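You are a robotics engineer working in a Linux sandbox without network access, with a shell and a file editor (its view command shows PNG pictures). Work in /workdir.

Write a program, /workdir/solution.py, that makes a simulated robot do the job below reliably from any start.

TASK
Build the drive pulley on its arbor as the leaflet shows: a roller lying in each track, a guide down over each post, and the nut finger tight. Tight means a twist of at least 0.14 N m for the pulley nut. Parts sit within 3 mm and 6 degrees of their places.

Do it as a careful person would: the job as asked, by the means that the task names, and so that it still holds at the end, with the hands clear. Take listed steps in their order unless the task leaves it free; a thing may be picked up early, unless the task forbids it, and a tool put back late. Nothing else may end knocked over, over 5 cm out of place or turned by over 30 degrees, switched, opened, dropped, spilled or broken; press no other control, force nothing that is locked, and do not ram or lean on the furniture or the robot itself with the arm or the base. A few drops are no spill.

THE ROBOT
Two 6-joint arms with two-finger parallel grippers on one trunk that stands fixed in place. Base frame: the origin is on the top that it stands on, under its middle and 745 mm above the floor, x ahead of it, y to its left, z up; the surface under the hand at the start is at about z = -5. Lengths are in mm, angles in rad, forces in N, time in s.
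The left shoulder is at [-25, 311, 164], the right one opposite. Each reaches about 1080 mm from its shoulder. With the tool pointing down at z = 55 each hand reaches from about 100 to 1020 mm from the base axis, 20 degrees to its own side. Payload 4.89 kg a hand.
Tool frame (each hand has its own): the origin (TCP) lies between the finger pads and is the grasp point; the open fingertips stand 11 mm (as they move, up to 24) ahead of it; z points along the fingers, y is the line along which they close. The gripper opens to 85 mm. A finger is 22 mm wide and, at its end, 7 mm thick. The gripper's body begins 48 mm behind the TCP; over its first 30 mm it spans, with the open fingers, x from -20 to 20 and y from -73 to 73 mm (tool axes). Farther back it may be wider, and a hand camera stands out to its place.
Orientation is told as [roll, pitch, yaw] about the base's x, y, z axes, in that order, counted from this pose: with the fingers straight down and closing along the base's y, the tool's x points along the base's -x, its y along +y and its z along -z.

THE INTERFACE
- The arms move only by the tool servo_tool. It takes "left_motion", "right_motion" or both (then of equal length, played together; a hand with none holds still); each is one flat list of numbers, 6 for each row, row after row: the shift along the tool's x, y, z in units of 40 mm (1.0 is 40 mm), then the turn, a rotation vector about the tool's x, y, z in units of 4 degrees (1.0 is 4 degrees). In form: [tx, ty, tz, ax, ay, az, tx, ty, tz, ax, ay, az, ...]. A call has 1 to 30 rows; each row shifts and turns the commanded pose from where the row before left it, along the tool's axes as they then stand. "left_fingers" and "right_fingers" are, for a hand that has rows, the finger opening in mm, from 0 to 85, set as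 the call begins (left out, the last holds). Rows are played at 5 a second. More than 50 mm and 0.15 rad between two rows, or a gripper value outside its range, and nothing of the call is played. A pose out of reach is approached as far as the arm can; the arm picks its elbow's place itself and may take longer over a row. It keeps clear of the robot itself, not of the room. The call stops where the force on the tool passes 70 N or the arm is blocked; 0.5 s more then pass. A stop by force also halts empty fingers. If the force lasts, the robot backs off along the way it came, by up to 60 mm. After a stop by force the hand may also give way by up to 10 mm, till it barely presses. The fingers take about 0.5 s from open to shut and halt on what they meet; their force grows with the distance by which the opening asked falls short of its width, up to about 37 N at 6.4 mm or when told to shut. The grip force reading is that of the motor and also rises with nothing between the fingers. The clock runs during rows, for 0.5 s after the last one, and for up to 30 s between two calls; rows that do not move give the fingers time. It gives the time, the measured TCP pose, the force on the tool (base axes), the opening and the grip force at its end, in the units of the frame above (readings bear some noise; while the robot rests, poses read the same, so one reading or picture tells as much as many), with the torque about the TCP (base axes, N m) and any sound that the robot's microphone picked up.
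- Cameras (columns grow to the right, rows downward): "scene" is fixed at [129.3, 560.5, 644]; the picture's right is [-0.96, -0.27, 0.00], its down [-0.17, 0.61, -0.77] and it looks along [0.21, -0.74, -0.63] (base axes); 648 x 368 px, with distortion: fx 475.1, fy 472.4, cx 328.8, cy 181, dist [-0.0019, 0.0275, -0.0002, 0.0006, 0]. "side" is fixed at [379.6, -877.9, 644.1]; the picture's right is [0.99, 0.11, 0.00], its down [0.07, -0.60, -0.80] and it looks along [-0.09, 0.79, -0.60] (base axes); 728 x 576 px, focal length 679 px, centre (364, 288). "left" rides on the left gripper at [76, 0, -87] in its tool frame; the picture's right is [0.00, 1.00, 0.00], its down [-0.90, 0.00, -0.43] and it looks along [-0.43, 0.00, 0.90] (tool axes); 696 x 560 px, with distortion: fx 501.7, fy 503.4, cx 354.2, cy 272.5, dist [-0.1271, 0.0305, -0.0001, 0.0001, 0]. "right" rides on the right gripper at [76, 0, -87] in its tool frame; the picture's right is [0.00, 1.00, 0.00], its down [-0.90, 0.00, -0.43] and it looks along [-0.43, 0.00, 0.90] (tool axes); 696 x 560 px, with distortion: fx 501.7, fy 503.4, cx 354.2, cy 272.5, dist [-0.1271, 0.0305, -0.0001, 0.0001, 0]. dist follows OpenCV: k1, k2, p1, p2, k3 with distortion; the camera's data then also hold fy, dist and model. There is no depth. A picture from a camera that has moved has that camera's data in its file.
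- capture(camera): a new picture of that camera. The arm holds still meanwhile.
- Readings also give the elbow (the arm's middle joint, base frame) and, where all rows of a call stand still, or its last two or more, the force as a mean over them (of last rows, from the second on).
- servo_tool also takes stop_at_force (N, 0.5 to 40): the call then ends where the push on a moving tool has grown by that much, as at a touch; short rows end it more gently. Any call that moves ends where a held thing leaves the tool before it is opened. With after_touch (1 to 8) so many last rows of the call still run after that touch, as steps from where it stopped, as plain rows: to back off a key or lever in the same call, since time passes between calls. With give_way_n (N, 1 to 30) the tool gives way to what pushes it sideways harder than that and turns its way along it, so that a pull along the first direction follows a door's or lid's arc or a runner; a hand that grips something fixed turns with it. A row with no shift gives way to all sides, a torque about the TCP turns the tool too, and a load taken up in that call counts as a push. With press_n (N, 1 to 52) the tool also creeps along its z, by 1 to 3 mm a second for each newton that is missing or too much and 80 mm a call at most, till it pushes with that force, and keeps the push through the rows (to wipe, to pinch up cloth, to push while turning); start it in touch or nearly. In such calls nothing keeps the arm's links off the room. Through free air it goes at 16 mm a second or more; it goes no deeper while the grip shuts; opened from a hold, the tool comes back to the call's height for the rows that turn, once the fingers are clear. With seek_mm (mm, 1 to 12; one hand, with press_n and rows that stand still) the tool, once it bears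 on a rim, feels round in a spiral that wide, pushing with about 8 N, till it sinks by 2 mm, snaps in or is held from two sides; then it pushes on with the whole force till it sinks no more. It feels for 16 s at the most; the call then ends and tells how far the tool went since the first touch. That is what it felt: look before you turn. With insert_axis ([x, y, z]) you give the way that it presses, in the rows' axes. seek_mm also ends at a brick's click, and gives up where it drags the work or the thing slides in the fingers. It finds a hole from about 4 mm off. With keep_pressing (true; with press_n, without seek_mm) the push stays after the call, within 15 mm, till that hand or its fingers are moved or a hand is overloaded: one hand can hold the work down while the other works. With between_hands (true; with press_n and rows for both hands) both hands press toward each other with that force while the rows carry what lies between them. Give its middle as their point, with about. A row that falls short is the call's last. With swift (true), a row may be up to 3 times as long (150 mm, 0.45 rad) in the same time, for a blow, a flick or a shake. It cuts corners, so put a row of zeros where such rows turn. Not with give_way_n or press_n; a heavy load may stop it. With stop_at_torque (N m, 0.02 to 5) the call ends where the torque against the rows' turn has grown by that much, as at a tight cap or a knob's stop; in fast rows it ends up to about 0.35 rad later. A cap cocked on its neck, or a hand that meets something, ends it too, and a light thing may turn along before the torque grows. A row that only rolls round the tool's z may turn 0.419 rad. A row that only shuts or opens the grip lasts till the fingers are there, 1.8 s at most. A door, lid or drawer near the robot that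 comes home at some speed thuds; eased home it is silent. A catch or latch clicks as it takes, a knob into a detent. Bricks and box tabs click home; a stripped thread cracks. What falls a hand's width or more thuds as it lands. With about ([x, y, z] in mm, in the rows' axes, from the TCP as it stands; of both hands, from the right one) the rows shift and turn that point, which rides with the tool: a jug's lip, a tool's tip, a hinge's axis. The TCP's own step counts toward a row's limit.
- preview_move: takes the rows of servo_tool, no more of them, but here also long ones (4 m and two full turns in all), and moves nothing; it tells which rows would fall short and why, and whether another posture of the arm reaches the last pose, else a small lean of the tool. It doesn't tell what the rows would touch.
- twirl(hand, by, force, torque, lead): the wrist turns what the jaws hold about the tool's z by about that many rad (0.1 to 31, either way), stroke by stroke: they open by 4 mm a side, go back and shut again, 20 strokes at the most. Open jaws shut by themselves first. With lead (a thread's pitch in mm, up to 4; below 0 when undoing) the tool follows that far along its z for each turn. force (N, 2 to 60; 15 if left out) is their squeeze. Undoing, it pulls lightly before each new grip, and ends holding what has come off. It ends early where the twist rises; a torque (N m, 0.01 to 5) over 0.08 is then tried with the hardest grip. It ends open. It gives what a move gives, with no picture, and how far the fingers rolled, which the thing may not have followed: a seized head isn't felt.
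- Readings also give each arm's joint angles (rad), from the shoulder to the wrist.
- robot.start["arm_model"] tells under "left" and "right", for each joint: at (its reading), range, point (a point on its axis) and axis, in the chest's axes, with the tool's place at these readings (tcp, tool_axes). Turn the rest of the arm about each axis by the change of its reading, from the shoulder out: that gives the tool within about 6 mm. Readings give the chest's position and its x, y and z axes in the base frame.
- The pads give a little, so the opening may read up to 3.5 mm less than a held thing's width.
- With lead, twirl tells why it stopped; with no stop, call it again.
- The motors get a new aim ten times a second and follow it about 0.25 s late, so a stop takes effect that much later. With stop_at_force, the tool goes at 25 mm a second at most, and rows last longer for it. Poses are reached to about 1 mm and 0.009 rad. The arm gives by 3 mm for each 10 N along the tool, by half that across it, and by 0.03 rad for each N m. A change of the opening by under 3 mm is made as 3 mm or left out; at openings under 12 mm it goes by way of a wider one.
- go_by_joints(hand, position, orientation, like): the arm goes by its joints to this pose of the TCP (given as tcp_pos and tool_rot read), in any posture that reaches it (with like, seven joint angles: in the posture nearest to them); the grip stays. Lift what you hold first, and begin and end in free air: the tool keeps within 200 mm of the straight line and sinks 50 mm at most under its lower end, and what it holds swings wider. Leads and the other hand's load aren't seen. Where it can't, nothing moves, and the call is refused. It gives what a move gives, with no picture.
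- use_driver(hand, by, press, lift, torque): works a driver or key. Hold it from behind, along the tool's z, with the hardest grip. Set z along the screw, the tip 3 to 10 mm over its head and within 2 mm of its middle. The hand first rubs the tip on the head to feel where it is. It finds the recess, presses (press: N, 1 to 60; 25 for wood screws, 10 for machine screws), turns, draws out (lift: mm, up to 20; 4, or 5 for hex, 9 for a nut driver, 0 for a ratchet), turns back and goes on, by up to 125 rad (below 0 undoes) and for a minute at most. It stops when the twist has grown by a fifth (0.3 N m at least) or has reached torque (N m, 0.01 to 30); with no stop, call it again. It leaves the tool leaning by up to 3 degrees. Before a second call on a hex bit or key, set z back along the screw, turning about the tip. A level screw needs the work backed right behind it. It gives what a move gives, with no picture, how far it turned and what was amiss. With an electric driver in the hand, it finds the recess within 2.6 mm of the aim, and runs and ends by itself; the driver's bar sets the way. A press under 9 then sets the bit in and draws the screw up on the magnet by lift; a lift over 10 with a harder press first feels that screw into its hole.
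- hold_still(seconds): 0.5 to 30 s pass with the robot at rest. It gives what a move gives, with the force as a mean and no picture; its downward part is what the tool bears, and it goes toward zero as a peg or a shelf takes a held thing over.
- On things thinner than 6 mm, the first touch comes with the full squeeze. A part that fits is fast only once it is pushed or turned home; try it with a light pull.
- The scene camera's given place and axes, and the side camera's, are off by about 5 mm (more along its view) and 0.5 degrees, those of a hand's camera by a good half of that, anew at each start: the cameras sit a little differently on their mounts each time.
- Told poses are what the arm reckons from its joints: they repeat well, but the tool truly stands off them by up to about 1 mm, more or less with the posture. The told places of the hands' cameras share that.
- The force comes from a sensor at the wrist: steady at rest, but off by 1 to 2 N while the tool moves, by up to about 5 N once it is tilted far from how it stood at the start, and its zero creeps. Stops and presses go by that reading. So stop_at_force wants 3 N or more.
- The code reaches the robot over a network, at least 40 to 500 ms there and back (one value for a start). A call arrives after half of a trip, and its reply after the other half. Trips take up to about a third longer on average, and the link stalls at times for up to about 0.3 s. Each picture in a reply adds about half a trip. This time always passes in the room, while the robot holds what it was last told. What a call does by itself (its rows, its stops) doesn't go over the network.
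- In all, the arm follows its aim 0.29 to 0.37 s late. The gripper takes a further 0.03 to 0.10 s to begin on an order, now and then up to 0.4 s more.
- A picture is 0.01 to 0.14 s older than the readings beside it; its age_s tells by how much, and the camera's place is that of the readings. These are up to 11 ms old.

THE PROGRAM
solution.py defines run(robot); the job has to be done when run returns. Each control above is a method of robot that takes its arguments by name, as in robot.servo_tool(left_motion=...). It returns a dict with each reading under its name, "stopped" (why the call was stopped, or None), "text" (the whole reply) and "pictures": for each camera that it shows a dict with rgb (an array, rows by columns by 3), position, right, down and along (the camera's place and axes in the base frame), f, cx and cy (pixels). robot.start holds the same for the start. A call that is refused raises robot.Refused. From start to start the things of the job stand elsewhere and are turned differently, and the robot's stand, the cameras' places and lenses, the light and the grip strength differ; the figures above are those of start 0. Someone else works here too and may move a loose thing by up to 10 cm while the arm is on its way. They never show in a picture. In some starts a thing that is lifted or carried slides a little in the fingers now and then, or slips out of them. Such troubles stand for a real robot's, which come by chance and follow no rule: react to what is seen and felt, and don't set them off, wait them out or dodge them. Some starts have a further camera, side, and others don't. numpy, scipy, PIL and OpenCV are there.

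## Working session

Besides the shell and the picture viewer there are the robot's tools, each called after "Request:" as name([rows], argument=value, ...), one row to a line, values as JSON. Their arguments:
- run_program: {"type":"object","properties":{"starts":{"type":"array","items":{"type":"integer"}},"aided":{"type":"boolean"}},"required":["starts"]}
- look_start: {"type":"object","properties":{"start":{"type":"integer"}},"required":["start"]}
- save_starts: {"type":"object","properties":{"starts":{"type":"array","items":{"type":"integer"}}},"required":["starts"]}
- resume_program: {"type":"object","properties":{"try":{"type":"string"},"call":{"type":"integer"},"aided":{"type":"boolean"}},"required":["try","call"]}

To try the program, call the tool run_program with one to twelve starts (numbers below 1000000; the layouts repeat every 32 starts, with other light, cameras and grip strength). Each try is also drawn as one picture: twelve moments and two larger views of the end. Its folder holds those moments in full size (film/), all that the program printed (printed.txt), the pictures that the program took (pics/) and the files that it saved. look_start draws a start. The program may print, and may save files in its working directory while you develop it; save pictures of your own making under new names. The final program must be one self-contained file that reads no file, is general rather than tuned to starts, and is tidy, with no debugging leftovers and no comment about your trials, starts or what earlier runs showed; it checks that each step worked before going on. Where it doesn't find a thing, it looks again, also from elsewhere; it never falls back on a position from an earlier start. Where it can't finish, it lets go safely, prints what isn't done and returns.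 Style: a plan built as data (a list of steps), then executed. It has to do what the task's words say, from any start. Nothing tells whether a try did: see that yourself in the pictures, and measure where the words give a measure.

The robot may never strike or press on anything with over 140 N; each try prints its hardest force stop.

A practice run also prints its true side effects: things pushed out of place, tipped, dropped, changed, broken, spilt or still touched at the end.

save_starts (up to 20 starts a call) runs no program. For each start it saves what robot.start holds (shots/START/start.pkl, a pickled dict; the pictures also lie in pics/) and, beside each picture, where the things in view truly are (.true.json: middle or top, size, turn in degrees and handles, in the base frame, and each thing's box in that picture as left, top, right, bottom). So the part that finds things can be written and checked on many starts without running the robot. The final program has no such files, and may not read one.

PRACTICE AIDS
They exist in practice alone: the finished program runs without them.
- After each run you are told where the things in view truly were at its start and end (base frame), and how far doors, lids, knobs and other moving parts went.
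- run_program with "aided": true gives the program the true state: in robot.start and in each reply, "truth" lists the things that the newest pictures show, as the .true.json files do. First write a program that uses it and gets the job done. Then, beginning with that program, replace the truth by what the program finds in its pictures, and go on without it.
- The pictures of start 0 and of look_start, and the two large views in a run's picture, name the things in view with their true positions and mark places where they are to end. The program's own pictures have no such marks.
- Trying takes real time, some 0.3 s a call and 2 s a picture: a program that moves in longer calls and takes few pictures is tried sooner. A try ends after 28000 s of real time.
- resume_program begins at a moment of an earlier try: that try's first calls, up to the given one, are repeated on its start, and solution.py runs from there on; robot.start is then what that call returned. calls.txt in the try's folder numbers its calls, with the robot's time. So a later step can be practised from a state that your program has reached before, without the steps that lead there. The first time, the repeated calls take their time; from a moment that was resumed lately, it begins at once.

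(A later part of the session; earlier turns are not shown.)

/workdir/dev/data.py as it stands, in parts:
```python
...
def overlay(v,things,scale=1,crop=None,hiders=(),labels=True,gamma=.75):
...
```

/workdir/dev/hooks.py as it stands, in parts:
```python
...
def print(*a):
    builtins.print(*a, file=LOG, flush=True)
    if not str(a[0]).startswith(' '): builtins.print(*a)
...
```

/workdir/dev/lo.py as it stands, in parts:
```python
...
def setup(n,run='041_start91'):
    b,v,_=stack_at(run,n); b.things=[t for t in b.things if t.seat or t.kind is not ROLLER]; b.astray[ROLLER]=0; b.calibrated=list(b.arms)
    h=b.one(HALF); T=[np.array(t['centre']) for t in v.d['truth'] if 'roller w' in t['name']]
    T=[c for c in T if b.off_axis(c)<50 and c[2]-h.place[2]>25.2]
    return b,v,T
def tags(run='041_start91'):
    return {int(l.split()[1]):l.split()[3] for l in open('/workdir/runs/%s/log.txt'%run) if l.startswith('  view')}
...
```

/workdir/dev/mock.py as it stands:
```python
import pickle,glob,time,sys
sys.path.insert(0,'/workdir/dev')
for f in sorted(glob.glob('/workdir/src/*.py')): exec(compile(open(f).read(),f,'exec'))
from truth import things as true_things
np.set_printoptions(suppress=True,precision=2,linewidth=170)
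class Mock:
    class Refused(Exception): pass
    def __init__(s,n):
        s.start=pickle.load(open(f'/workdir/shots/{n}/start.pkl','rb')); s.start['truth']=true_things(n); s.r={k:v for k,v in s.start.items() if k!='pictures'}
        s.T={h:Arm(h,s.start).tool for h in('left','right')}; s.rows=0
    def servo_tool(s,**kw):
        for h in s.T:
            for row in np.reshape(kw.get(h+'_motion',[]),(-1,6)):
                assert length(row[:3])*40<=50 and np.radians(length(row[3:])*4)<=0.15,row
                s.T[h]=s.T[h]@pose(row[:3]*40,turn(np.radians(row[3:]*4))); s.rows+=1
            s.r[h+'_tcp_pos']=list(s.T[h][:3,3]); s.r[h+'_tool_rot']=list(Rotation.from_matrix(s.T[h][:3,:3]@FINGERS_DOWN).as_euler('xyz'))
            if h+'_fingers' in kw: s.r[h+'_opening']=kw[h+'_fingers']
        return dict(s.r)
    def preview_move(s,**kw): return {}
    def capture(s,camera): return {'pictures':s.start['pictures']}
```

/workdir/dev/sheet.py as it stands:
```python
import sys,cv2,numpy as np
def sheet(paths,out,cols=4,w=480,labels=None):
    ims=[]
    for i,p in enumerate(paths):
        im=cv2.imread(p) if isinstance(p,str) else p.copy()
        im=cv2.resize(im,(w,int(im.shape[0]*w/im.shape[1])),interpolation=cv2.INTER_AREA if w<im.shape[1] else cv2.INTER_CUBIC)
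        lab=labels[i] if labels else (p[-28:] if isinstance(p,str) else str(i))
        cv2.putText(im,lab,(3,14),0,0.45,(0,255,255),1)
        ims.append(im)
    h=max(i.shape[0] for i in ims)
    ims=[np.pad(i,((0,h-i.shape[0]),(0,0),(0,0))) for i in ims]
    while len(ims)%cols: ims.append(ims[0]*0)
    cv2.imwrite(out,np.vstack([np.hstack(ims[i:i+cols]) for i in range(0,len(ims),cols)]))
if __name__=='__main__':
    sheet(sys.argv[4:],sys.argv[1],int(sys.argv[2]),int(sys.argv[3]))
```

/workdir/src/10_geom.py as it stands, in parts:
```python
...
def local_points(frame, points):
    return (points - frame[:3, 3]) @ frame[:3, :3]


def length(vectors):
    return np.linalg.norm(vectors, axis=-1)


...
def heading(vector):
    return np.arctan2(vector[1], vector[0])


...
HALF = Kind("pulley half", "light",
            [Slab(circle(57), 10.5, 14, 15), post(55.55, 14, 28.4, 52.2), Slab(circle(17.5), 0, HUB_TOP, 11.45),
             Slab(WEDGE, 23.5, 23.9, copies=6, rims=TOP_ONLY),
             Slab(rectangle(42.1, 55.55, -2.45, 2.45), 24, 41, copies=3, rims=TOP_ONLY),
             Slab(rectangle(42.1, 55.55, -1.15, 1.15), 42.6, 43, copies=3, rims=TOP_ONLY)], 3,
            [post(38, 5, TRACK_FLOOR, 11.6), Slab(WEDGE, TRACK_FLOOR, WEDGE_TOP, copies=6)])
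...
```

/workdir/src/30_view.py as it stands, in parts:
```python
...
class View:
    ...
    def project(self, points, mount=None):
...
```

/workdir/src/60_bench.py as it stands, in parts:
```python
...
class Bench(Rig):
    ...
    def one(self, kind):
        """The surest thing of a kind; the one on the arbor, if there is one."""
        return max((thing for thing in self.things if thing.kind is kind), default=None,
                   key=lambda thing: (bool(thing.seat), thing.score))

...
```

```bash
cd /workdir; cat src/70_hands.py
```

```text
# ---------------------------------------------------------------- picking and placing

@dataclass
class Grip:
    """How the fingers take a kind of part, in its own frame."""
    closings: list       # (direction, width) in which it is held to be fitted
    tips: np.ndarray     # the point down to which the fingertips then reach
    others: list = field(default_factory=list)    # further closings, good for moving it on the table
    reversible: bool = True
    stances: tuple = ((0, 0),)    # leans of the hand, each with how far aside it then stands; to either side
    down: tuple = (0, 0, -1)


def around(count, width, phase=0.0):
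    return [(np.r_[way, 0], width) for way in circle(1, count, phase=phase)]


def endwise(width):
    return [(Z, width), (-Z, width)]


GRIPS = {
    SPACER: Grip(around(24, 38), -2.5 * Z, stances=((0, 0), (0, 6.5))),
    BUSH: Grip(around(24, 22), 0 * Z, endwise(34.4)),
    HALF: Grip(around(6, 35, PI / 6), 17.55 * Z, reversible=False, stances=((0.55, 6),)),    # corners into the tracks
    ROLLER: Grip(endwise(17), 4 * Y - 3.3 * X, around(24, 20), down=(1, 0, 0)),
    PLATE: Grip(around(12, 26.6), 4.2 * Z, reversible=False),
    GUIDE: Grip(around(2, 20, PI / 2), 2 * Z, around(2, 16), reversible=False),
    WASHER: Grip(around(24, 28), -4 * Z, stances=((0, 0), (0, 6.5))),
    NUT: Grip(around(6, 19), -2.8 * Z, around(6, 21, PI / 6) + endwise(12)),
}
# Upright fingers would ride over a ring that lies flat, so their corners feel their way down beside it.
GRIPS_BY_FEEL = {ring: Grip(GRIPS[ring].closings, 2.5 * Z, stances=((0.35, 8.5), (0.65, 7.5))) for ring in RINGS}
TILTS = (0, *np.outer((0.2, 0.4, 0.65, 0.8, 0.95, 1.13), (-1, 1)).flat)
HOVER = 50.0
TOUCH = 5.0


@dataclass
class Grasp:
    arm: Arm
    frame: np.ndarray    # of the tool, in the thing's frame
    width: float
    cost: float
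    hold: np.ndarray     # the thing's frame in the tool's, once its symmetry has been made use of
    down: np.ndarray     # the side of the thing, so held, on which it can be set down
    fitting: bool        # whether it can go onto the arbor so
    by_feel: bool = False
    opening: float = WIDE_OPEN


def pinch(closing, approach, width, tips):
    """The tool's frame with the middle of its fingertips at a point."""
    return pose(tips - approach * fingertip(width), np.array([np.cross(closing, approach), closing, approach]).T)


def backed_off(tool, distance):
    return shifted(tool, -distance * tool[:3, 2])


def tilted_approaches(thing, closing, tilts):
    """Directions across a closing, in the thing's frame, tilted from the steepest."""
    down = -thing.frame[2, :3]
    if abs(down @ closing) > 0.72:
        return []
    return [turn(closing * tilt) @ unit(down - closing * (down @ closing)) for tilt in tilts]


def slant(thing, direction):
    """The angle between straight down and a direction in the thing's frame."""
    return np.arccos(np.clip(-thing.frame[2, :3] @ direction, -1, 1))


def fitting_grasps(arm, thing, by_feel):
    """The grasps in which a part can go onto the arbor."""
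    grip = (GRIPS_BY_FEEL if by_feel else GRIPS)[thing.kind]
    straight, guises = np.array(grip.down, float), [pose(), pose(axes=turn(PI * X))][:1 + grip.reversible]
    if thing.kind is ROLLER:
        rolls = [spun(heading(way)) for way in tilted_approaches(thing, Z, np.arange(-3, 4) * 0.25)]
        guises = [roll @ guise for roll in rolls for guise in guises]
    stances = sorted({(side * lean, side * aside) for lean, aside in grip.stances for side in (1, -1)})
    for guise, (closing, width), (lean, aside) in itertools.product(guises, grip.closings, stances):
        tips = grip.tips + aside * np.cross(closing, straight) - 11 * abs(np.sin(lean)) * straight
        tool = pinch(closing, turn(closing * lean) @ straight, width, tips)
        if slant(thing, (guise @ tool)[:3, 2]) < 0.85:
            cost = 4 * slant(thing, guise[:3, :3] @ straight) + (2 * abs(lean) or 0.6 * abs(aside))
            yield Grasp(arm, guise @ tool, width, cost, inverse(tool), straight, True, by_feel)


def shifting_grasps(arm, thing):
    """The grasps in which a part can be set down on a free spot, turned nearer to the way it is fitted."""
    grip = GRIPS[thing.kind]
    for closing, width in grip.closings + grip.others if thing.kind.topples else []:
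        for approach in tilted_approaches(thing, closing, TILTS):
            if thing.kind is ROLLER:
                sides = [(unit(approach * [1, 1, 0]), 0)] if abs(approach[2]) < 0.95 else []
            else:
                sides = [(-Z, 0), (Z, 0)][:1 + grip.reversible]
            if thing.kind is GUIDE:
                sides += [(side, 12) for side, _ in around(4, 0)]
            across = np.cross(closing, approach)
            corner_holds = thing.kind is GUIDE or max(abs(closing[2]), abs(across[2])) > 0.4
            asides = (0, -3.3, 3.3, -6.5, 6.5, -11.5, 11.5)[:7 if corner_holds else 5]
            for down, still_to_do in sides + [(unit(np.cross(closing, np.cross(closing, thing.frame[2, :3]))), 24)]:
                last_tilt = np.arccos(np.clip(down @ approach, -1, 1))
                if last_tilt > (1.2 if still_to_do == 24 else 1.0) or abs(down @ closing) > 0.1:
                    continue
                cost = (10 + still_to_do + 3 * slant(thing, approach) ** 2 + 3 * last_tilt ** 2
                        + 10 * abs(thing.frame[2, :3] @ closing))
                for depth, aside in itertools.product((4.5, 1.5, -1.0), asides):
                    tool = pinch(closing, approach, width, depth * approach + aside * across)
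                    yield Grasp(arm, tool, width, cost + 0.2 * (4.5 - depth) ** 2 + 0.6 * abs(aside), inverse(tool),
                                down, False)


def standing_on(kind, down, place):
    """A frame in which a thing stands at a place with a direction of its own pointing down."""
    axes = Rotation.align_vectors([-Z], [down])[0].as_matrix()
    return pose(place - Z * (kind.hull @ axes[2]).min(), axes)


class Hands(Bench):
    """Takes parts up and sets them down."""

    def grasps(self, thing, goals):
        """Yields the grasps for which there is room, here and in one of the thing's goals, the best first."""
        grasps = [grasp for arm in self.calibrated
                  for grasp in (*fitting_grasps(arm, thing, self.off_its_rail(thing)), *shifting_grasps(arm, thing))]
        tried = [tool for tool in self.tried if length(carry_points(tool, 22 * Z) - thing.place) < thing.kind.radius]
        for grasp in grasps:
            arm, tool = grasp.arm, thing.frame @ grasp.frame
            grasp.cost += 0.25 * abs(arm.posture(tool)[5] - arm.posture(arm.tool)[5]) + 1.0 * (arm is not self.active)
            grasp.cost += sum(4.0 for other in tried if np.linalg.norm((other - tool)[:3, :3]) < 0.6)
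        grasps.sort(key=lambda grasp: grasp.cost)
        ready = []
        for grasp in grasps:
            while ready and ready[0].cost < grasp.cost:
                yield ready.pop(0)
            if (not grasp.fitting or not goals or self.leads_to(grasp, goals)) and self.size_up(grasp, thing):
                ready = sorted(ready + [grasp], key=lambda grasp: grasp.cost)
        yield from ready

    def leads_to(self, grasp, goals):
        """Tells whether a goal is within reach; adds to the cost if the camera would not be over the pulley there."""
        tools = np.array(goals[::1 + len(goals) // 12]) @ inverse(grasp.hold)
        rooms = [self.robot_room(grasp.arm, tools @ spun(slack), grasp.width + 10) for slack in (-0.12, 0.12)]
        grasp.cost += 1.5 * (len(goals) == 1 and self.off_axis(carry_points(tools[0], CAMERA_PLACE)) > 80)
        return np.minimum(*rooms).max() > 5

    def size_up(self, grasp, thing, least_gap=0.2):
        """Tells whether there is room for a grasp; chooses its opening, and adds to its cost where it is tight."""
        arm, tool = grasp.arm, thing.frame @ grasp.frame
        if self.gap_to_things(arm, tool[None], grasp.width, ignore=[thing]) < least_gap:
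            return False
        way = np.array([backed_off(tool, back) for back in (0, 3, 7, 12, 20, 32, HOVER)])
        room = self.robot_room(arm, way[[0, -1]], grasp.width + 14).min()
        last = standing_on(thing.kind, grasp.down, Z * self.table) @ grasp.frame
        fall = 0.0 if grasp.fitting else max(0.0, 0.7 - self.gap_to_things(arm, last[None], grasp.width, self.things)[0])
        if room < 0 or fall > 4:
            return False
        lifted = np.array([shifted(step, Z * max(0.0, 3 - self.gap_to_things(arm, way[:1], grasp.width, self.things)[0]))
                           for step in way])
        choices = []
        for spare in (14, 9, 5, 2):
            if self.gap_to_things(arm, way, grasp.width + spare, ignore=[thing]).min() > least_gap:
                gap = self.gap_to_things(arm, lifted, grasp.width + spare, ignore=[thing]).min()
                choices.append((min(gap, 2.8, spare / 2 - 1) + 0.02 * spare, spare))
        if not choices:
            return False
        ease, spare = max(choices)
        sight = np.linspace(thing.place, carry_points(way[-1], CAMERA_PLACE), 30)[2:]
        hidden = any(other.distance(sight).min() < 8 for other in self.neighbours(thing))
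        grasp.opening = grasp.width + spare
        grasp.cost += 1.5 * (3.1 - ease + fall) + 10 * max(0.0, 1.2 - ease) + 0.1 * max(0.0, 15 - room) + 2 * hidden
        return bool(self.stands_for(arm, way[[0, -1]], grasp.opening))

    def off_its_rail(self, thing):
        return thing.kind in RINGS and (abs(thing.foot - self.table - RAIL_TOP) > 5 or abs(thing.frame[2, 2]) < 0.99)

    def settled(self, thing):
        """The thing, stood square if it nearly is."""
        up = thing.frame[2, :3]
        squares = [X, Y, Z, -X, -Y, -Z] + ([unit(up * [1, 1, 0])] if thing.kind.folds == 0 else [])
        square = max(squares, key=lambda way: way @ up)
        if square @ up > np.cos(0.1):
            thing.frame = thing.frame @ pose(axes=turn(np.cross(square, up)))
        return thing

    def examine(self, thing, views):
        """Measures a thing in several pictures. Tells whether they bear it out."""
        others = self.neighbours(thing)
        found = locate(thing, views, others, self.table)
        if found.score > FAIR_MATCH:
            thing.frame = fit(self.settled(found), views, UPRIGHT, 1, others).frame
        return found.score > FAIR_MATCH

    def reach_for(self, thing, views, goals):
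        """Hovers over a thing and measures it from there. Gives the grasp, or None if there is none."""
        if thing.kind in self.astray:
            aside = self.look_at(thing.place, 0.8 * NEAR, unlike=[views[0].eye])
            views = views + [aside] if aside else views
            if not self.examine(thing, views):
                return None
        self.follow_boards(thing.place, views)
        for _ in range(3):
            self.settled(thing)
            for grasp in itertools.islice(self.grasps(thing, goals), 40):
                tool = thing.frame @ grasp.frame
                if self.travel(grasp.arm, backed_off(tool, HOVER), [tool], grasp.opening):
                    break
            else:
                return None
            self.tried.append(tool)
            views = views + [self.snap(grasp.arm)]
            if not self.examine(thing, views):
                return None
            if (grasp.by_feel == self.off_its_rail(thing) and self.size_up(grasp, thing, -0.6)
                    and self.accepts(grasp.arm, [thing.frame @ grasp.frame])):
                return grasp
        return None

    def take(self, thing, grasp):
        arm, tool = grasp.arm, thing.frame @ grasp.frame
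        above = backed_off(tool, 30)
        self.move(arm, line(arm.tool, above, 12) + [above], grasp.opening)
        if self.advance(arm, tool, tool[:3, 2]) > (1.5 if grasp.fitting else 6):
            self.withdraw(arm)
            raise Setback(f"the fingers met something on their way to the {thing.kind.name}")
        if grasp.by_feel:
            self.advance(arm, shifted(tool, -8.5 * Z))
        self.set_fingers(arm, grasp.width - 7)
        if not -4.5 < arm.opening - grasp.width < 1.5:
            self.let_go(arm, grasp.opening)
            raise Setback(f"the fingers missed the {thing.kind.name}")
        self.things.remove(thing)
        arm.load = Thing(thing.kind, pose(local_points(arm.tool, thing.place) * [1, 0, 1], grasp.hold[:3, :3]))
        arm.grasp, grasp.width = grasp, arm.opening
        up, back = line(arm.tool, shifted(arm.tool, 30 * Z), 10), line(arm.tool, backed_off(arm.tool, HOVER), 10)
        gaps = [self.gap_to_things(arm, np.array(way), arm.opening).min() for way in (up, back)]
        self.play(arm, back if gaps[0] < min(1, gaps[1] - 2) else up)
        self.check_hold(arm)

    def advance(self, arm, goal, way=-Z, force=TOUCH, slow=7.0):
        """Goes to a pose along a line, slowly at the end, unless something is felt. Gives the distance left."""
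        distance = way @ (goal - arm.tool)[:3, 3]
        marks = [*np.arange(distance - 2.5, slow + 1, -5), *np.arange(2.3, min(slow, distance - 1), 1.3)[::-1]]
        self.play(arm, [shifted(goal, -mark * way) for mark in marks + [0, 0]], stop_at_force=force)
        return way @ (goal - arm.tool)[:3, 3]

    def withdraw(self, arm, distance=HOVER, way=None):
        way = -arm.aim[:3, 2] if way is None else way
        self.move(arm, [shifted(arm.aim, back * way) for back in [3, *np.arange(10, distance - 3, 14), distance, distance]])

    def let_go(self, arm, opening, distance=HOVER, way=None):
        arm.load = None
        self.set_fingers(arm, opening)
        self.withdraw(arm, distance, way)

    def check_hold(self, arm):
        if not arm.holds:
            raise Setback(f"the {arm.load.kind.name} slipped out of the fingers")

    def lose(self, thing):
        self.astray[thing.kind] = np.r_[thing.place[:2], self.table]

    def free_hands(self):
        """Sets down what is held, or notes that it fell."""
        for arm in self.arms:
            if arm.holds:
                self.set_down(arm)
            elif arm.load:
                self.lose(arm.held)
                self.let_go(arm, arm.opening, 60, Z)

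    def measure_hold(self, arm):
        """Measures how the load sits in the fingers. Gives the picture."""
        self.check_hold(arm)
        view = self.snap(arm)
        closing, held = arm.tool[:3, 1], arm.held
        sag, reaches = (1.5, (5, 2)) if held.kind is PLATE else (0.02, (2,))    # only a broad outline shows its height
        freedoms = np.diag([3, 0.5, sag, 0.001, 0.001, 0.1]) @ np.kron(np.eye(2), [np.cross(closing, Z), closing, Z])
        for reach in reaches:
            held = fit(held, [view], freedoms, reach)
        arm.load.frame = inverse(arm.tool) @ held.frame
        return view

    def free_spots(self, kind, near):
        spots = np.array([self.beside_arbor(x, y) for x, y, _ in grid(range(-120, 150, 30), range(-330, 331, 30), [0])])
        room = np.min([thing.distance(spots + 5 * Z) for thing in self.things] + [length(spots) - 150]
                      + [length((spots - arm.base)[:, :2]) - 200 for arm in self.arms]
                      + [self.off_axis(spots) - 80], axis=0) - kind.radius
        return [spots[k] for k in np.argsort(0.05 * length(spots - near) - np.minimum(room, 70))[:12] if room[k] > 15]

    @staticmethod
    def is_bare(spot, view, load):
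        """Whether a picture shows nothing but the mat round a spot."""
        pixels = view.project(spot + grid(range(-24, 25, 3), range(-24, 25, 3), [0]))
        shown = view.at(view.open & ~view.silhouette([load]), pixels)
        return np.sum(view.at(view.colours["mat"], pixels[shown]) < 0.15) < 12

    def set_down(self, arm):
        """Sets the load down on a free spot of the table."""
        kind, down, opening = arm.load.kind, arm.grasp.down, arm.grasp.width + 12
        for spot in self.free_spots(kind, arm.held.place):
            rests = [nudged(standing_on(kind, down, spot), np.r_[0, 0, 0, Z * k * PI / 8]) for k in range(16)]
            rest = self.carry(arm, rests, HOVER, opening)
            if rest is not None and self.is_bare(spot, self.measure_hold(arm), arm.held):
                tool = rest @ inverse(arm.load.frame)
                self.move(arm, line(arm.tool, shifted(tool, 24 * Z), 15))
                self.advance(arm, shifted(tool, -3.5 * Z), force=4.0, slow=9)
                self.things.append(Thing(kind, arm.held.frame, 1.0))
                self.let_go(arm, opening)
                return
        raise Setback(f"there is no free spot for the {kind.name}")

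    def carry(self, arm, frames, height, opening, ignore=()):
        """Brings the load to a height above the handiest of some frames, and gives that, or None."""
        tools = np.array(frames) @ inverse(arm.load.frame)
        raised = pose(Z * height) @ tools
        room = np.minimum(self.robot_room(arm, tools, opening), self.robot_room(arm, raised, opening))
        gaps = np.min([self.gap_to_things(arm, pose(10 * Z) @ tools @ pose(-back * Z), opening, ignore)
                       for back in np.linspace(0, HOVER, 4)], axis=0)
        spins = arm.posture(tools)[:, 5]
        cost = 0.3 * abs(spins - arm.posture(arm.tool)[5]) + 0.4 * abs(spins) - 0.05 * np.clip(room, 0, 30)
        for k in np.argsort(cost):
            if room[k] > 0 and gaps[k] > 6 and self.travel(arm, raised[k], [tools[k], backed_off(tools[k], HOVER)]):
                return frames[k]
        self.edge_out(arm)
        return None
```

```bash
cd /workdir; cat src/80_job.py; cat dev/lo.py; cat dev/exp.py dev/exp_head.py dev/exp.sh
```

```text
# ---------------------------------------------------------------- the job

ATTEMPTS = 8
NUT_TORQUE = 0.25
PLATE_PLAY = 0.11    # how far the plate can turn against the posts until a guide ties it to them
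PRESSES = {HALF: (HUB_TOP, 28, (38, 52, 52)), GUIDE: (8.5, 12.5, (12, 25))}    # height, opening, forces
PECKED = (HALF, ROLLER, GUIDE)    # rubbing these would wrest them from the fingers or turn the pulley along
PECKS = [(0, 0.9), (0, -0.9), (1.1, 0), (-1.1, 0), (0, 1.8), (0, -1.8), (2.3, 0), (-2.3, 0)]


@dataclass(eq=False)
class Seat:
    """Where a part belongs, and how it gets there."""
    kind: Kind
    host: Kind                    # what it is lined up with
    frame: np.ndarray             # in the host's frame
    turns: int = 24               # how many ways round the upright it may sit
    release: tuple = (-3, 4.5)    # between which heights above the seat it may be let go
    push: float = TOUCH           # the force that it may take to get it that far
    spread: float = 10.0          # how far the fingers may open there
    finish: object = None         # what takes it home from there
    signs: tuple = (0.35, 0.28)   # how well its edges and its colour show, at the least, once it sits

    @property
    def on_shaft(self):
        return not self.frame[:2, 3].any()


class Builder(Hands):
    """Puts the pulley together."""

    @property
    def stack(self):
        return [thing for thing in self.things if thing.seat or thing.kind is ARBOR]

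    def seat_frames(self, seat):
        frame = self.one(seat.host).frame @ seat.frame
        if seat.on_shaft:
            frame[:2, 3] = self.one(ARBOR).place[:2]
        return [nudged(frame, np.r_[0, 0, 0, Z * k * 2 * PI / seat.turns]) for k in range(seat.turns)]

    def nearest_seat(self, seat, thing):
        return min(self.seat_frames(seat), key=lambda frame: np.linalg.norm((frame - thing.frame)[:3, :3]))

    def perform(self, action, *arguments):
        """Carries a step out, beginning afresh after each setback."""
        used = self.shyness = 0
        while True:
            try:
                self.free_hands()
                return action(self, *arguments)
            except Setback as setback:
                used += setback.gravity
                if used >= ATTEMPTS:
                    raise

    def make_room(self):
        """Moves aside the small parts that the pulley half would cover or hem in."""
        for _ in range(10):
            arm = self.take_one(self.round_arbor(ROLLER, GUIDE, NUT))
            if not arm:
                return
            self.set_down(arm)

    def mount(self, seat):
        part = self.found_in(seat) or self.place(self.fetch(seat), seat)
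        if seat.finish:
            seat.finish(self, part)
        if not any(self.sits(part, view) for view in self.views_of(part)):
            self.things.remove(part)
            self.lose(part)
            raise Setback(f"the {seat.kind.name} does not sit as it should")

    def found_in(self, seat):
        """The part that an earlier attempt left in a seat, or that fell into it, or None."""
        for thing in self.stack:
            if thing.seat is seat:
                return thing
        if seat.kind not in self.astray:
            return None
        part = Thing(seat.kind, self.seat_frames(seat)[0], seat=seat)
        for half, _ in self.round_arbor(HALF) if seat.kind is HALF else []:
            if self.off_axis(half.place) < (6 if half.foot < self.table + 63 else 1.5):    # it grips the bush
                half.frame, half.seat = pose(part.place, half.frame[:3, :3]), seat
                return half
            break
        if all(self.sits(part, view) for view in self.views_of(part, at_hand=False)):
            self.things = [thing for thing in self.things if thing not in self.loose(seat.kind) or not thing.overlaps(part)]
            self.things.append(part)
            return part
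        return None

    def take_one(self, finds, goals=()):
        """Takes up the first of the finds that can be grasped. Gives the arm, or None."""
        for thing, view in finds:
            grasp = self.reach_for(thing, [view], goals)
            if grasp:
                self.take(thing, grasp)
                return grasp.arm
        return None

    def fetch(self, seat):
        """Takes up a part the way it is to be fitted, if need be after turning it on the table. Gives the arm."""
        for _ in range(4):
            arm = self.take_one(self.anywhere(seat.kind), self.seat_frames(seat))
            if not arm:
                raise Setback(f"no {seat.kind.name} was found within reach", ATTEMPTS / 2)
            if arm.grasp.fitting:
                return arm
            self.set_down(arm)
        raise Setback(f"the {seat.kind.name} could not be brought the right way up")

    def views_of(self, part, at_hand=True):
        """Yields pictures of a part on the arbor, from the hand as it stands and then from other sides."""
        views = [self.snap(self.active)] if at_hand else []
        yield from views
        for _ in range(2):
            view = self.look_at(part.place, 0.8 * NEAR, unlike=[view.eye for view in views] + [part.place + Z])
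            if not view:
                raise Setback(f"the seat of the {part.kind.name} cannot be seen")
            views.append(view)
            yield view

    def sits(self, part, view):
        """Whether a picture shows a part in its seat."""
        self.measure_stack(view)
        others, seat = self.neighbours(part), self.nearest_seat(part.seat, part)
        found = fit(Thing(part.kind, seat), [view], 0.3 * ON_LEVEL, 2, others)
        offset = inverse(seat) @ found.frame
        askew = length(turn_of(offset[:3, :3]) * [1, 1, part.kind in (PLATE, GUIDE)])
        seen, (edges, standing_out) = evidence(found, view, others), part.seat.signs
        return (seen.edges > edges and seen.standing_out > standing_out and seen.in_sight > 0.3
                and length(offset[:3, 3]) < 2.8 and askew < 0.12)

    def measure_stack(self, view, load=()):
        """Brings what is known of the arbor, and of the pulley that is free to turn on it, up to date."""
        pulley = [thing for thing in self.stack if thing.kind in (HALF, ROLLER, PLATE, GUIDE)]
        self.refit((ARBOR,), view, load, 1.5, 0)
        if not pulley:
            return
        self.refit(LARGE_PARTS, view, load, 3.5, 0)
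        for part in pulley[1:]:
            part.frame = pose(part.place, self.nearest_seat(part.seat, part)[:3, :3])
        loose = [part for part in pulley if part.kind in LARGE_PARTS and pulley[-1].kind is PLATE]
        for parts, span in [(pulley, PI / 3)] + [([part], PLATE_PLAY) for part in loose]:
            spin = likeliest_spin(parts, span, view, pulley, load)
            for part in parts:
                part.frame = spin @ part.frame
        for reach in (2, 1.2):
            self.refit(LARGE_PARTS, view, load, reach, 0.04)

    def refit(self, kinds, view, load, reach, spin):
        """Fits these kinds in the stack to a picture; the small parts go along."""
        for thing in self.stack:
            if thing.kind in kinds:
                freedoms = ON_LEVEL * [0.1, 0.1, 0, 0, 0, spin]
                thing.frame = fit(thing, [view], freedoms, reach, self.neighbours(thing) + list(load)).frame
            elif thing.kind in SMALL_PARTS:
                thing.frame = self.nearest_seat(thing.seat, thing)

    def place(self, arm, seat):
        """Brings the load into its seat and lets go of it, unless it is to be screwed on. Gives the part."""
        frames, opening = self.seat_frames(seat), arm.grasp.width + seat.spread
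        drop = self.table + ARBOR_TIP + 16 - Thing(seat.kind, frames[0]).foot
        if all(self.carry(arm, frames, drop, opening, self.stack) is None for _ in range(2)):
            raise Setback(f"there is no way to bring the {seat.kind.name} to its seat")
        self.measure_stack(self.measure_hold(arm), [arm.held])
        part = Thing(seat.kind, self.nearest_seat(seat, arm.held), seat=seat)
        goal = part.frame @ inverse(arm.load.frame)
        self.move(arm, line(arm.tool, shifted(goal, (drop - 3) * Z)))
        down = self.sink(arm, goal, seat) or (self.peck if seat.kind in PECKED else self.wriggle)(arm, goal, seat)
        if not down and seat.kind is not HALF:    # the half would take the bush along if it were lifted
            self.withdraw(arm, goal[2, 3] + drop - arm.tool[2, 3], Z)
            raise Setback(f"the {seat.kind.name} would not go down")
        self.things.append(part)
        if seat.kind is NUT:
            arm.load = None
        else:
            self.let_go(arm, opening, goal[2, 3] + drop + 4 - arm.tool[2, 3], Z)
        return part

    def sink(self, arm, goal, seat):
        """Lowers the load till it bears on something. Tells whether it got deep enough."""
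        self.advance(arm, shifted(goal, seat.release[0] * Z), force=seat.push, slow=200 if seat.on_shaft else 24)
        self.check_hold(arm)
        return arm.tool[2, 3] < goal[2, 3] + seat.release[1]

    def wriggle(self, arm, goal, seat):
        """Feels round for the way on, wherever a ring catches on the shaft."""
        for _ in range(4):
            self.play(arm, [arm.aim] * 3, press_n=10, seek_mm=3, insert_axis=(-arm.aim[2, :3]).tolist())
            arm.reckon_aim_pressed()
            if self.sink(arm, pose([*arm.tool[:2, 3], goal[2, 3]], goal[:3, :3]), seat):
                return True
        return False

    def peck(self, arm, goal, seat):
        """Lifts the load and tries a little to each side."""
        for across, along in PECKS:
            aside = shifted(goal, across * np.cross(goal[:3, 1], Z) + along * goal[:3, 1])
            self.move(arm, [shifted(arm.aim, 5 * Z), shifted(aside, (arm.tool[2, 3] + 4 - goal[2, 3]) * Z)])
            if self.sink(arm, aside, seat):
                return True
        return False

    def come_over(self, part, height, opening):
        """Brings a hand over a part on the arbor, upright. Gives the arm, and the pose in which its fingertips
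        are at a height above the part's origin."""
        tools = [pinch(part.frame[:3, :3] @ closing, -Z, opening, part.place + height * Z)
                 for closing, _ in GRIPS[part.kind].closings]
        for arm in sorted(self.calibrated, key=lambda arm: arm is not self.active):
            for tool in sorted(tools, key=lambda tool: -tool[:3, 1] @ arm.tool[:3, 1]):
                above = pose([*tool[:2, 3], self.table + ARBOR_TIP + 45], tool[:3, :3])
                if self.robot_room(arm, np.array([above, tool]), opening).min() > 0 and self.travel(arm, above, [tool], opening):
                    return arm, tool
        raise Setback(f"no hand can get over the {part.kind.name}")

    def rise(self, arm):
        self.withdraw(arm, self.table + ARBOR_TIP + 50 - arm.aim[2, 3], Z)

    def press_home(self, part):
        """Feels how high a part sits, and pushes it down with a fingertip on either side of what it slides on."""
        top, opening, forces = PRESSES[part.kind]
        arm, tool = self.come_over(part, top, opening)
        proud = self.advance(arm, shifted(tool, -2 * Z), slow=part.seat.release[1] + 5) - 2
        for force in forces:
            if proud < 1:
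                break
            self.play(arm, [arm.aim] * 28, press_n=force)
            arm.reckon_aim_pressed()
            proud = arm.tool[2, 3] - tool[2, 3]
            if arm.opening > opening + 2.5:
                self.set_fingers(arm, opening + 20)
                self.rise(arm)
                raise Setback(f"the fingertips slid off the {part.kind.name}")
        self.rise(arm)
        if proud > 2.4:
            raise Setback(f"the {part.kind.name} would not go home", 2)

    def square_up(self, plate):
        """Turns the plate by its hub if the posts don't stand in the middle of its notches."""
        for _ in range(2):
            self.measure_stack(self.snap(self.active))
            twist = turn_of(self.nearest_seat(plate.seat, plate)[:3, :3] @ plate.frame[:3, :3].T)
            if length(twist) < 0.03:
                return
            arm, tool = self.come_over(plate, GRIPS[PLATE].tips[2], 37)
            if self.advance(arm, tool) < 1.5:
                self.set_fingers(arm, 20)
                self.move(arm, [nudged(tool, np.r_[0, 0, 0, twist])] * 2)
                self.set_fingers(arm, 37)
            self.rise(arm)

    def tighten(self, nut):
        """Turns the nut till it has stood the twist twice running, and is down on the washer."""
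        arm, level, firm = self.active, nut.place[2] + GRIPS[NUT].tips[2] + fingertip(19), 0
        if arm.tool[2, 3] > level + 25 or self.off_axis(arm.tool[:3, 3]) > 5:
            arm, tool = self.come_over(nut, GRIPS[NUT].tips[2] + 4, 32)
            self.advance(arm, tool)
        for _ in range(7):
            reply = self.note(self.robot.twirl(hand=arm.name, by=12, torque=NUT_TORQUE, lead=THREAD_PITCH))
            arm.aim, proud = arm.tool, arm.tool[2, 3] - level
            firm = firm + 1 if "torque asked for" in (reply["stopped"] or "") else 0
            if firm == 2 or proud < -6:
                break
        self.let_go(arm, 32, 60, Z)
        if firm < 2 or proud > 5:
            raise Setback("the nut did not come tight on the washer")

    def clear_away(self):
        """Raises both hands, and makes sure that all that shows of the pulley still sits as it should."""
        view = self.look_at(self.one(NUT).place, NEAR, unlike=[self.one(NUT).place + Z])
        for part in self.stack:
            if part.kind in (PLATE, GUIDE, NUT) and not (view and self.sits(part, view)):
                if not any(self.sits(part, other) for other in self.views_of(part, at_hand=False)):
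                    raise Setback(f"the {part.kind.name} no longer sits as it should", ATTEMPTS)

    def give_up(self):
        """Sets down what is held: on a free spot, or else straight below the hand."""
        try:
            self.perform(Builder.free_hands)
        except Setback:
            for arm in self.arms:
                if arm.holds:
                    self.advance(arm, shifted(arm.tool, (self.table - arm.held.foot) * Z))
                    self.set_fingers(arm, arm.opening + 12)
                    self.play(arm, line(arm.tool, backed_off(arm.tool, HOVER), 14))


def on_half(angle, radius, height, axes=None):
    return spun(angle) @ pose([radius, 0, height], axes)


PLAN = [
    ("find the arbor", Builder.find_arbor),
    ("find the leaflet's stand", Builder.find_surroundings),
    ("calibrate the hand cameras", Builder.calibrate),
    ("look the table over", Builder.survey),
    ("make room round the arbor", Builder.make_room),
    ("put the spacer ring on the arbor", Builder.mount, Seat(SPACER, ARBOR, pose(31.8 * Z), release=(-4, 9))),
    ("put the bush on the spacer ring", Builder.mount, Seat(BUSH, ARBOR, pose(50.5 * Z), release=(-4, 9), signs=(0.19, -1))),
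    ("press the pulley half onto the bush", Builder.mount,
     Seat(HALF, ARBOR, pose(33.3 * Z), release=(24, 33), push=12, finish=Builder.press_home)),
    *[(f"lay a roller in track {k + 1}", Builder.mount,
       Seat(ROLLER, HALF, on_half((k + 0.5) * PI / 3, 29, TRACK_FLOOR + 10, turn(Z * PI / 2) @ turn(ON_SIDE)),
            turns=1, release=(5.5, 7.5), push=4, spread=3, signs=(0.58, 0.35))) for k in range(6)],
    ("put the ramp plate on", Builder.mount, Seat(PLATE, HALF, pose(34.5 * Z), turns=3, finish=Builder.square_up)),
    *[(f"push a guide down over post {k + 1}", Builder.mount,
       Seat(GUIDE, HALF, on_half(k * 2 * PI / 3, 41.5, 36.8), turns=1, release=(-3, 3), push=7,
            finish=Builder.press_home, signs=(0.42, 0.1))) for k in range(3)],
    ("put the washer on", Builder.mount, Seat(WASHER, ARBOR, pose(81.3 * Z), release=(-4, 7))),
    ("screw the nut on finger tight", Builder.mount,
     Seat(NUT, ARBOR, pose(88.6 * Z), release=(6, 17), finish=Builder.tighten)),
    ("clear the hands away and check the pulley", Builder.clear_away),
]


def run(robot):
    builder = Builder(robot)
    for number, (words, *step) in enumerate(PLAN):
        try:
            builder.perform(*step)
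        except Setback as setback:
            print(f"Could not {words}: {setback}.")
            builder.give_up()
            print("Not done: " + "; ".join(words for words, *_ in PLAN[number:]) + ".")
            return
    print("The pulley is built.")
# stray roller measurement on the half, against the truth
from data import *
import solution as S, sys
def setup(n,run='041_start91'):
    b,v,_=stack_at(run,n); b.things=[t for t in b.things if t.seat or t.kind is not ROLLER]; b.astray[ROLLER]=0; b.calibrated=list(b.arms)
    h=b.one(HALF); T=[np.array(t['centre']) for t in v.d['truth'] if 'roller w' in t['name']]
    T=[c for c in T if b.off_axis(c)<50 and c[2]-h.place[2]>25.2]
    return b,v,T
def tags(run='041_start91'):
    return {int(l.split()[1]):l.split()[3] for l in open('/workdir/runs/%s/log.txt'%run) if l.startswith('  view')}
if __name__=='__main__':
  G=tags(); out=[]; ok=[0,0,0]
  for n in [n for n in G if G[n]=='fetch' and G.get(n+1)=='reach_for' and n<440][int(sys.argv[1])::2]:
    b,v,T=setup(n)
    if not T or length(v.project(T[0])-v.centre)>130: continue
    found=b.strays(SMALL_PARTS,v,b.things); v2=load_view('/workdir/runs/041_start91/v%03d.pkl'%(n+1))
    for c in T:
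        F=[t for t in found if length((t.place-c)[:2])<13]; ok[0]+=1
        if not F: out.append('%d -'%n); continue
        t=F[0]; e0=length(t.place-c); s0=t.score; r=b.examine(t,[v,v2]); e=length(t.place-c)
        ok[1]+=r and e<1.8; ok[2]+=r and e>=1.8
        out.append('%d %.0f(%.1f)>%s'%(n,e0,s0,'%.1f a%.1f'%(e,abs(t.frame[2,2])) if r else 'x'))
  for k in range(0,len(out),9): print(' | '.join(out[k:k+9]))
  print(ok)
def run(robot):
    b, seats = restore(robot, '039_start91', 77, ROLLER); rng = np.random.default_rng(0)
    try:
        b.perform(Builder.mount, seats[0]); print('mounted')
        drop_test(b, seats[1], rng, 8, 'roller w'); drop_test(b, seats[2], rng, 10, 'roller w')
    except Setback as e: print('FAIL', e)

def begin(robot):
    robot.start = {**pickle.load(open('/workdir/shots/2/start.pkl','rb')), **robot.start}
    b = Builder(robot); return b, b.arms[0]
def truth(b, arm, *names):
    b.snap(arm)
    for t in DEV['truth']:
        if any(n in t['name'] for n in names): print('   truth', t['name'], t['centre'], t['yaw'], t['tilt'], t['foot_top_z'])
def restore(robot, run, n, *astray):
    """The builder as it was at view n of a run."""
    b, _ = begin(robot); K = {k.name: k for k in globals().values() if isinstance(k, Kind)}
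    for i in range(1, n + 1):
        d = pickle.load(open('/workdir/runs/%s/v%03d.pkl' % (run, i), 'rb')); a = [a for a in b.arms if a.name == d['arm']][0]; a.mount = d['mount']; b.active = a
        if i < 16:
            t, o = a.tool, a.opening; a.tool, a.opening = d['tool'], d['opening']; _init(View.__new__(View), {**d['picture'], 'rgb': cv2.imdecode(d['png'], 1)}, a, d['bodies']); a.tool, a.opening = t, o
    seats = [s[2] for s in PLAN if len(s) > 2]
    b.things = [Thing(K[k], F, 0.5, seats.pop(0) if f else None) for k, F, f in d['things']]
    b.table = d['table']; b.unseen_up_to = 0; ar = b.one(ARBOR); b.wall = ar.frame[:3, 0], ar.frame[:3, 0] @ ar.place + WALL_BEHIND_ARBOR
    b.calibrated = list(b.arms); b.parked.add(b.other(b.active))
    for k in astray: b.astray[k] = ar.place.copy()
    return b, seats
def state(b, arm, word):
    b.snap(arm); h = b.one(HALF); out = []
    for t in DEV['truth'] or []:
        p = local_points(h.frame, np.array(t['centre'])); r = length(p[:2])
        if word in t['name'] and r < 90 and not any(s.kind.name == t['name'] and length(s.place - t['centre']) < 5 for s in b.stack):
            out.append('r%.0f a%.0f z%.1f y%.0f t%.0f' % (r, np.degrees(heading(p)) % 360, p[2], (t['yaw'] - np.degrees(heading(t['centre'] - h.place))) % 180, t['tilt']))
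    return ' / '.join(out)
def drop_test(b, seat, rng, count, word):
    """Drops the part over the pulley again and again, and recovers it."""
    for i in range(count):
        def get(b):
            part = b.found_in(seat)
            if part:
                print('  fell in'); part.seat = None; part.frame = b.seat_frames(seat)[0]
                arm = b.take_one([(part, b.look_at(part.place, NEAR))], b.seat_frames(seat))
                if arm and arm.grasp.fitting: return arm
                raise Setback('test could not lift it out')
            return b.fetch(seat)
        def go(b):
            arm = get(b); F = b.seat_frames(seat)[0]; up = b.table + ARBOR_TIP + 16 - Thing(seat.kind, F).foot
            F = nudged(F, np.r_[rng.normal(0, 9, 2), 0, 0, 0, rng.normal(0, 0.5)])
            if b.carry(arm, [F, nudged(F, np.r_[0, 0, 0, 0, 0, .5]), nudged(F, np.r_[0, 0, 0, 0, 0, -.5])], up, 30, b.things) is None: raise Setback('test no way', 0.3)
            b.lose(arm.held); b.let_go(arm, arm.opening + 8, 60, Z); return arm
        arm = b.perform(go)
        print('DROP %d #%d v%d: %s' % (i, b.robot.calls, DEV['n'], state(b, arm, word)))
    b.perform(Builder.mount, seat)
cd /workdir; cat src/*.py dev/hooks.py dev/exp_head.py dev/exp.py > solution.py; python -c "import solution"; rm -rf __pycache__
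```

```bash
cd /workdir/dev; cat data.py | head -60; cat cp.py; cat > lo2.py <<'E'
from lo import *
G=tags()
for n in [n for n in G if G[n]=='fetch' and G.get(n+1)=='reach_for' and n<440]:
    b,v,T=setup(n); h=b.one(HALF)
    if not T or length(v.project(T[0])-v.centre)>130: continue
    o=[]
    for t in v.d['truth']:
        if 'roller w' in t['name'] and any(length(c-t['centre'])<.1 for c in T):
            p=local_points(h.frame,np.array(t['centre']))
            o.append('r%.0f a%.0f z%.1f y%.0f t%.0f'%(length(p[:2]),np.degrees(heading(p))%360,p[2],(t['yaw']-np.degrees(heading(t['centre']-h.place)))%180,t['tilt']))
    print(n,' / '.join(o))
E
./py lo2.py | awk '{n=$1; $1=""; if($0!=p){printf "\n%s: %s ->", n,$0} else printf " %s", n; p=$0}'
```

```text
from mock import *
from sheet import sheet
import os,re
START=pickle.load(open('/workdir/shots/0/start.pkl','rb'))
KINDS={k.name:k for k in list(globals().values()) if isinstance(k,Kind)}
RAIL=KINDS['rail']=Kind("rail", "yellow", [Slab(rectangle(-30, 30, -4, 4), BOARD, RAIL_TOP)], 2)
def whites(f):
    r=f.split('/')[3]; c='/tmp/white_%s.pkl'%r
    if not os.path.exists(c):
        arms={}
        for g in sorted(glob.glob(f'/workdir/runs/{r}/v*.pkl'))[:30]: load_view(g,arms)
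        pickle.dump({k:a.whites for k,a in arms.items()},open(c+str(os.getpid()),'wb')); os.rename(c+str(os.getpid()),c)
    return pickle.load(open(c,'rb'))
def load_view(f,arms=None):
    d=pickle.load(open(f,'rb')); a=Arm(d['arm'],START) if arms is None else arms.setdefault(d['arm'],Arm(d['arm'],START))
    a.tool=d['tool']; a.opening=d['opening']; a.mount=d['mount'].copy()
    if arms is None: a.whites=whites(f).get(d['arm'],[])
    v=View({**d['picture'],'rgb':cv2.imdecode(d['png'],1)},a,d['bodies']); v.d=d; v.name=f[-22:]; return v
def load_run(r):
    arms={}; return [load_view(f,arms) for f in sorted(glob.glob(f'/workdir/runs/{r}/v*.pkl'))]
def bgr(v): return v.rgb[:,:,::-1].copy()
RUNS=['008_start0','008_start8']+['009_start%d'%k for k in (25,2,4,10,14,15,20,21,23,24,28,30)]
def from_truth(t):
    k=KINDS[t['name']]; c=np.array(t['centre']); y=np.radians(t['yaw']); lo,hi=t['foot_top_z']
    if k in(LEAFLET,RING_BOARD,ROLLER_BOARD): return Thing(k,pose([*c[:2],lo],turn(Z*(y+PI/2))))
    if k in(HALF,PLATE): return Thing(k,pose([*c[:2],lo],turn(Z*(y+PI/6))))
    if k is ROLLER and hi-lo>18.5: return Thing(k,pose(c,turn(Z*y)@turn(Y*PI/2)))
    if k is BUSH and t['tilt']>45: return Thing(k,pose(c,turn(Z*y)@turn(X*PI/2)))
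    return Thing(k,pose(c,turn(Z*y)))
def run_truth(vs):
    out={}
    for v in vs:
        for t in v.d['truth'] or []: out[(t['name'],tuple(np.round(np.array(t['centre'][:2])/4)))]=t
    return [from_truth(t) for t in out.values() if t['name'] in KINDS]
def overlay(v,things,scale=1,crop=None,hiders=(),labels=True,gamma=.75):
    im=(255*(bgr(v)/255.)**gamma).astype(np.uint8); im[~v.open]=im[~v.open]*0.7+np.array([40,0,0])
    lo=np.zeros(2,int)
    if crop is not None:
        c=v.project(crop[0]); r=crop[1]*v.scale(crop[0]); lo=np.rint(c-r).astype(int); n=int(2*r)
        im=cv2.warpAffine(im,np.float32([[1,0,-lo[0]],[0,1,-lo[1]]]),(n,n)); scale=crop[2]/n
    im=cv2.resize(im,None,fx=scale,fy=scale,interpolation=cv2.INTER_CUBIC)
    for t in things:
        P,_=outline(t,v,v.relief([h for h in hiders if h is not t]))
        for q in (v.project(carry_points(t.frame,P))-lo+.5)*scale-.5: cv2.circle(im,tuple(int(round(x)) for x in q),1 if scale>2.5 else 0,(255,0,255),-1)
        if labels and len(P): cv2.putText(im,t.kind.name.split()[-1 if t.kind not in(ROLLER,SPACER) else -2]+(' %.2f'%t.score if getattr(t,'score',0) else ''),tuple(int(x) for x in (v.project(t.place)-lo)*scale+12),0,.4,(0,255,255),1)
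    return im
def load_old(n,R='005_start11'):
    d=pickle.load(open(f'/workdir/runs/{R}/{n}.pkl','rb')); return d
def rig_at(run,n,other=None):
    """A mock Builder in the state of a saved view."""
    v=load_view('/workdir/runs/%s/v%03d.pkl'%(run,n)); m=Mock(0); b=Builder(m); d=v.d
    b.things=[Thing(KINDS[k],F,0.5,f or None) for k,F,f in d['things']]; b.table=d['table']; b.unseen_up_to=0
    ar=b.one(ARBOR); b.wall=ar.frame[:3,0],ar.frame[:3,0]@ar.place+WALL_BEHIND_ARBOR
    arm=[a for a in b.arms if a.name==d['arm']][0]; o=b.other(arm); b.active=arm; b.calibrated={a:0 for a in b.arms}
    def put(a,T,op):
        a.tool=a.aim=m.T[a.name]=T; a.opening=op; m.r[a.name+'_opening']=op
    put(arm,d['tool'],d['opening']); arm.mount=d['mount']
    ps=o.tools(np.array(PARKINGS)); put(o,ps[0] if other is None else ps[np.argmin(length(ps[:,:3,3]-other))],85.); b.parked.add(o)
    v.arm=arm
    return b,arm,v
# cp.py RUN R PX cols n.. : crops round the pulley with the model's outlines (o suffix) 
from data import *
r=sys.argv[1]; R=float(sys.argv[2]); px=int(sys.argv[3]); ims=[]; L=[]
for n in sys.argv[5:]:
    v=load_view('/workdir/runs/%s/v%03d.pkl'%(r,int(n.rstrip('o')))); th=[Thing(KINDS[k],F,0,f) for k,F,f in v.d['things']]
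    c=th[0].place+58*Z; th=[t for t in th if t.kind is not LEAFLET and length(t.place-c)<80]
    ims.append(overlay(v,th if 'o' in n else [],1.5,crop=(c,R,px),hiders=th,labels=False)); L.append(n+' '+v.d['tag'])
sheet(ims,'/tmp/a.png',int(sys.argv[4]),px,L)

3:  r29 a210 z26.9 y180 t178 ->
46:  r30 a333 z26.9 y87 t90 ->
66:  r29 a332 z26.9 y88 t52 ->
79:  r30 a269 z26.9 y91 t46 -> 83 86 90 98 101 105 109
152:  r31 a270 z26.9 y92 t46 -> 154 161 163
174:  r45 a208 z34.9 y87 t98 / r32 a258 z26.9 y91 t51 -> 176 178
182:  r44 a209 z34.9 y87 t98 / r31 a261 z26.9 y89 t50 -> 185 187 190 196 199 201 203 210 220 229
259:  r44 a219 z34.9 y87 t98 / r31 a271 z26.9 y89 t50 -> 263 265 268 270 276 278 280 282
286:  r32 a270 z26.9 y90 t51 -> 289
300:  r28 a331 z27.9 y94 t48 / r31 a273 z26.9 y90 t50 -> 303 305 307 309 312 314 318 321
325:  r31 a273 z26.9 y90 t50 -> 328
342:  r30 a272 z26.9 y88 t50 -> 345 347 349 351 363 365
413:  r31 a272 z26.9 y88 t50 -> 415
```

```bash
cd /workdir/dev; cat > lo3.py <<'E'
from lo import *
ims=[];L=[]
for n in map(int,sys.argv[1:]):
    b,v,T=setup(n)
    if not T: continue
    c=T[-1]; ims.append(overlay(v,[],1.5,crop=(c,30,250),labels=False)); L.append(str(n))
sheet(ims,'/tmp/a.png',6,250,L)
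E
./py lo3.py 66 67 79 80 83 84 86 87 152 153 174 175 182 183 259 260 286 287 300 301 342 343 46 47; grep -n "def stack_at" -A14 data.py
```

```text
62:def stack_at(run,n):
63-    b,arm,v=rig_at(run,n); k=0
64-    for t in b.things:
65-        if t.seat: t.seat=SEATS[k]; k+=1
66-    load=[Thing(KINDS[v.d['load'][0]],v.tool@v.d['load'][1])] if v.d['load'] else []
67-    return b,v,load
```

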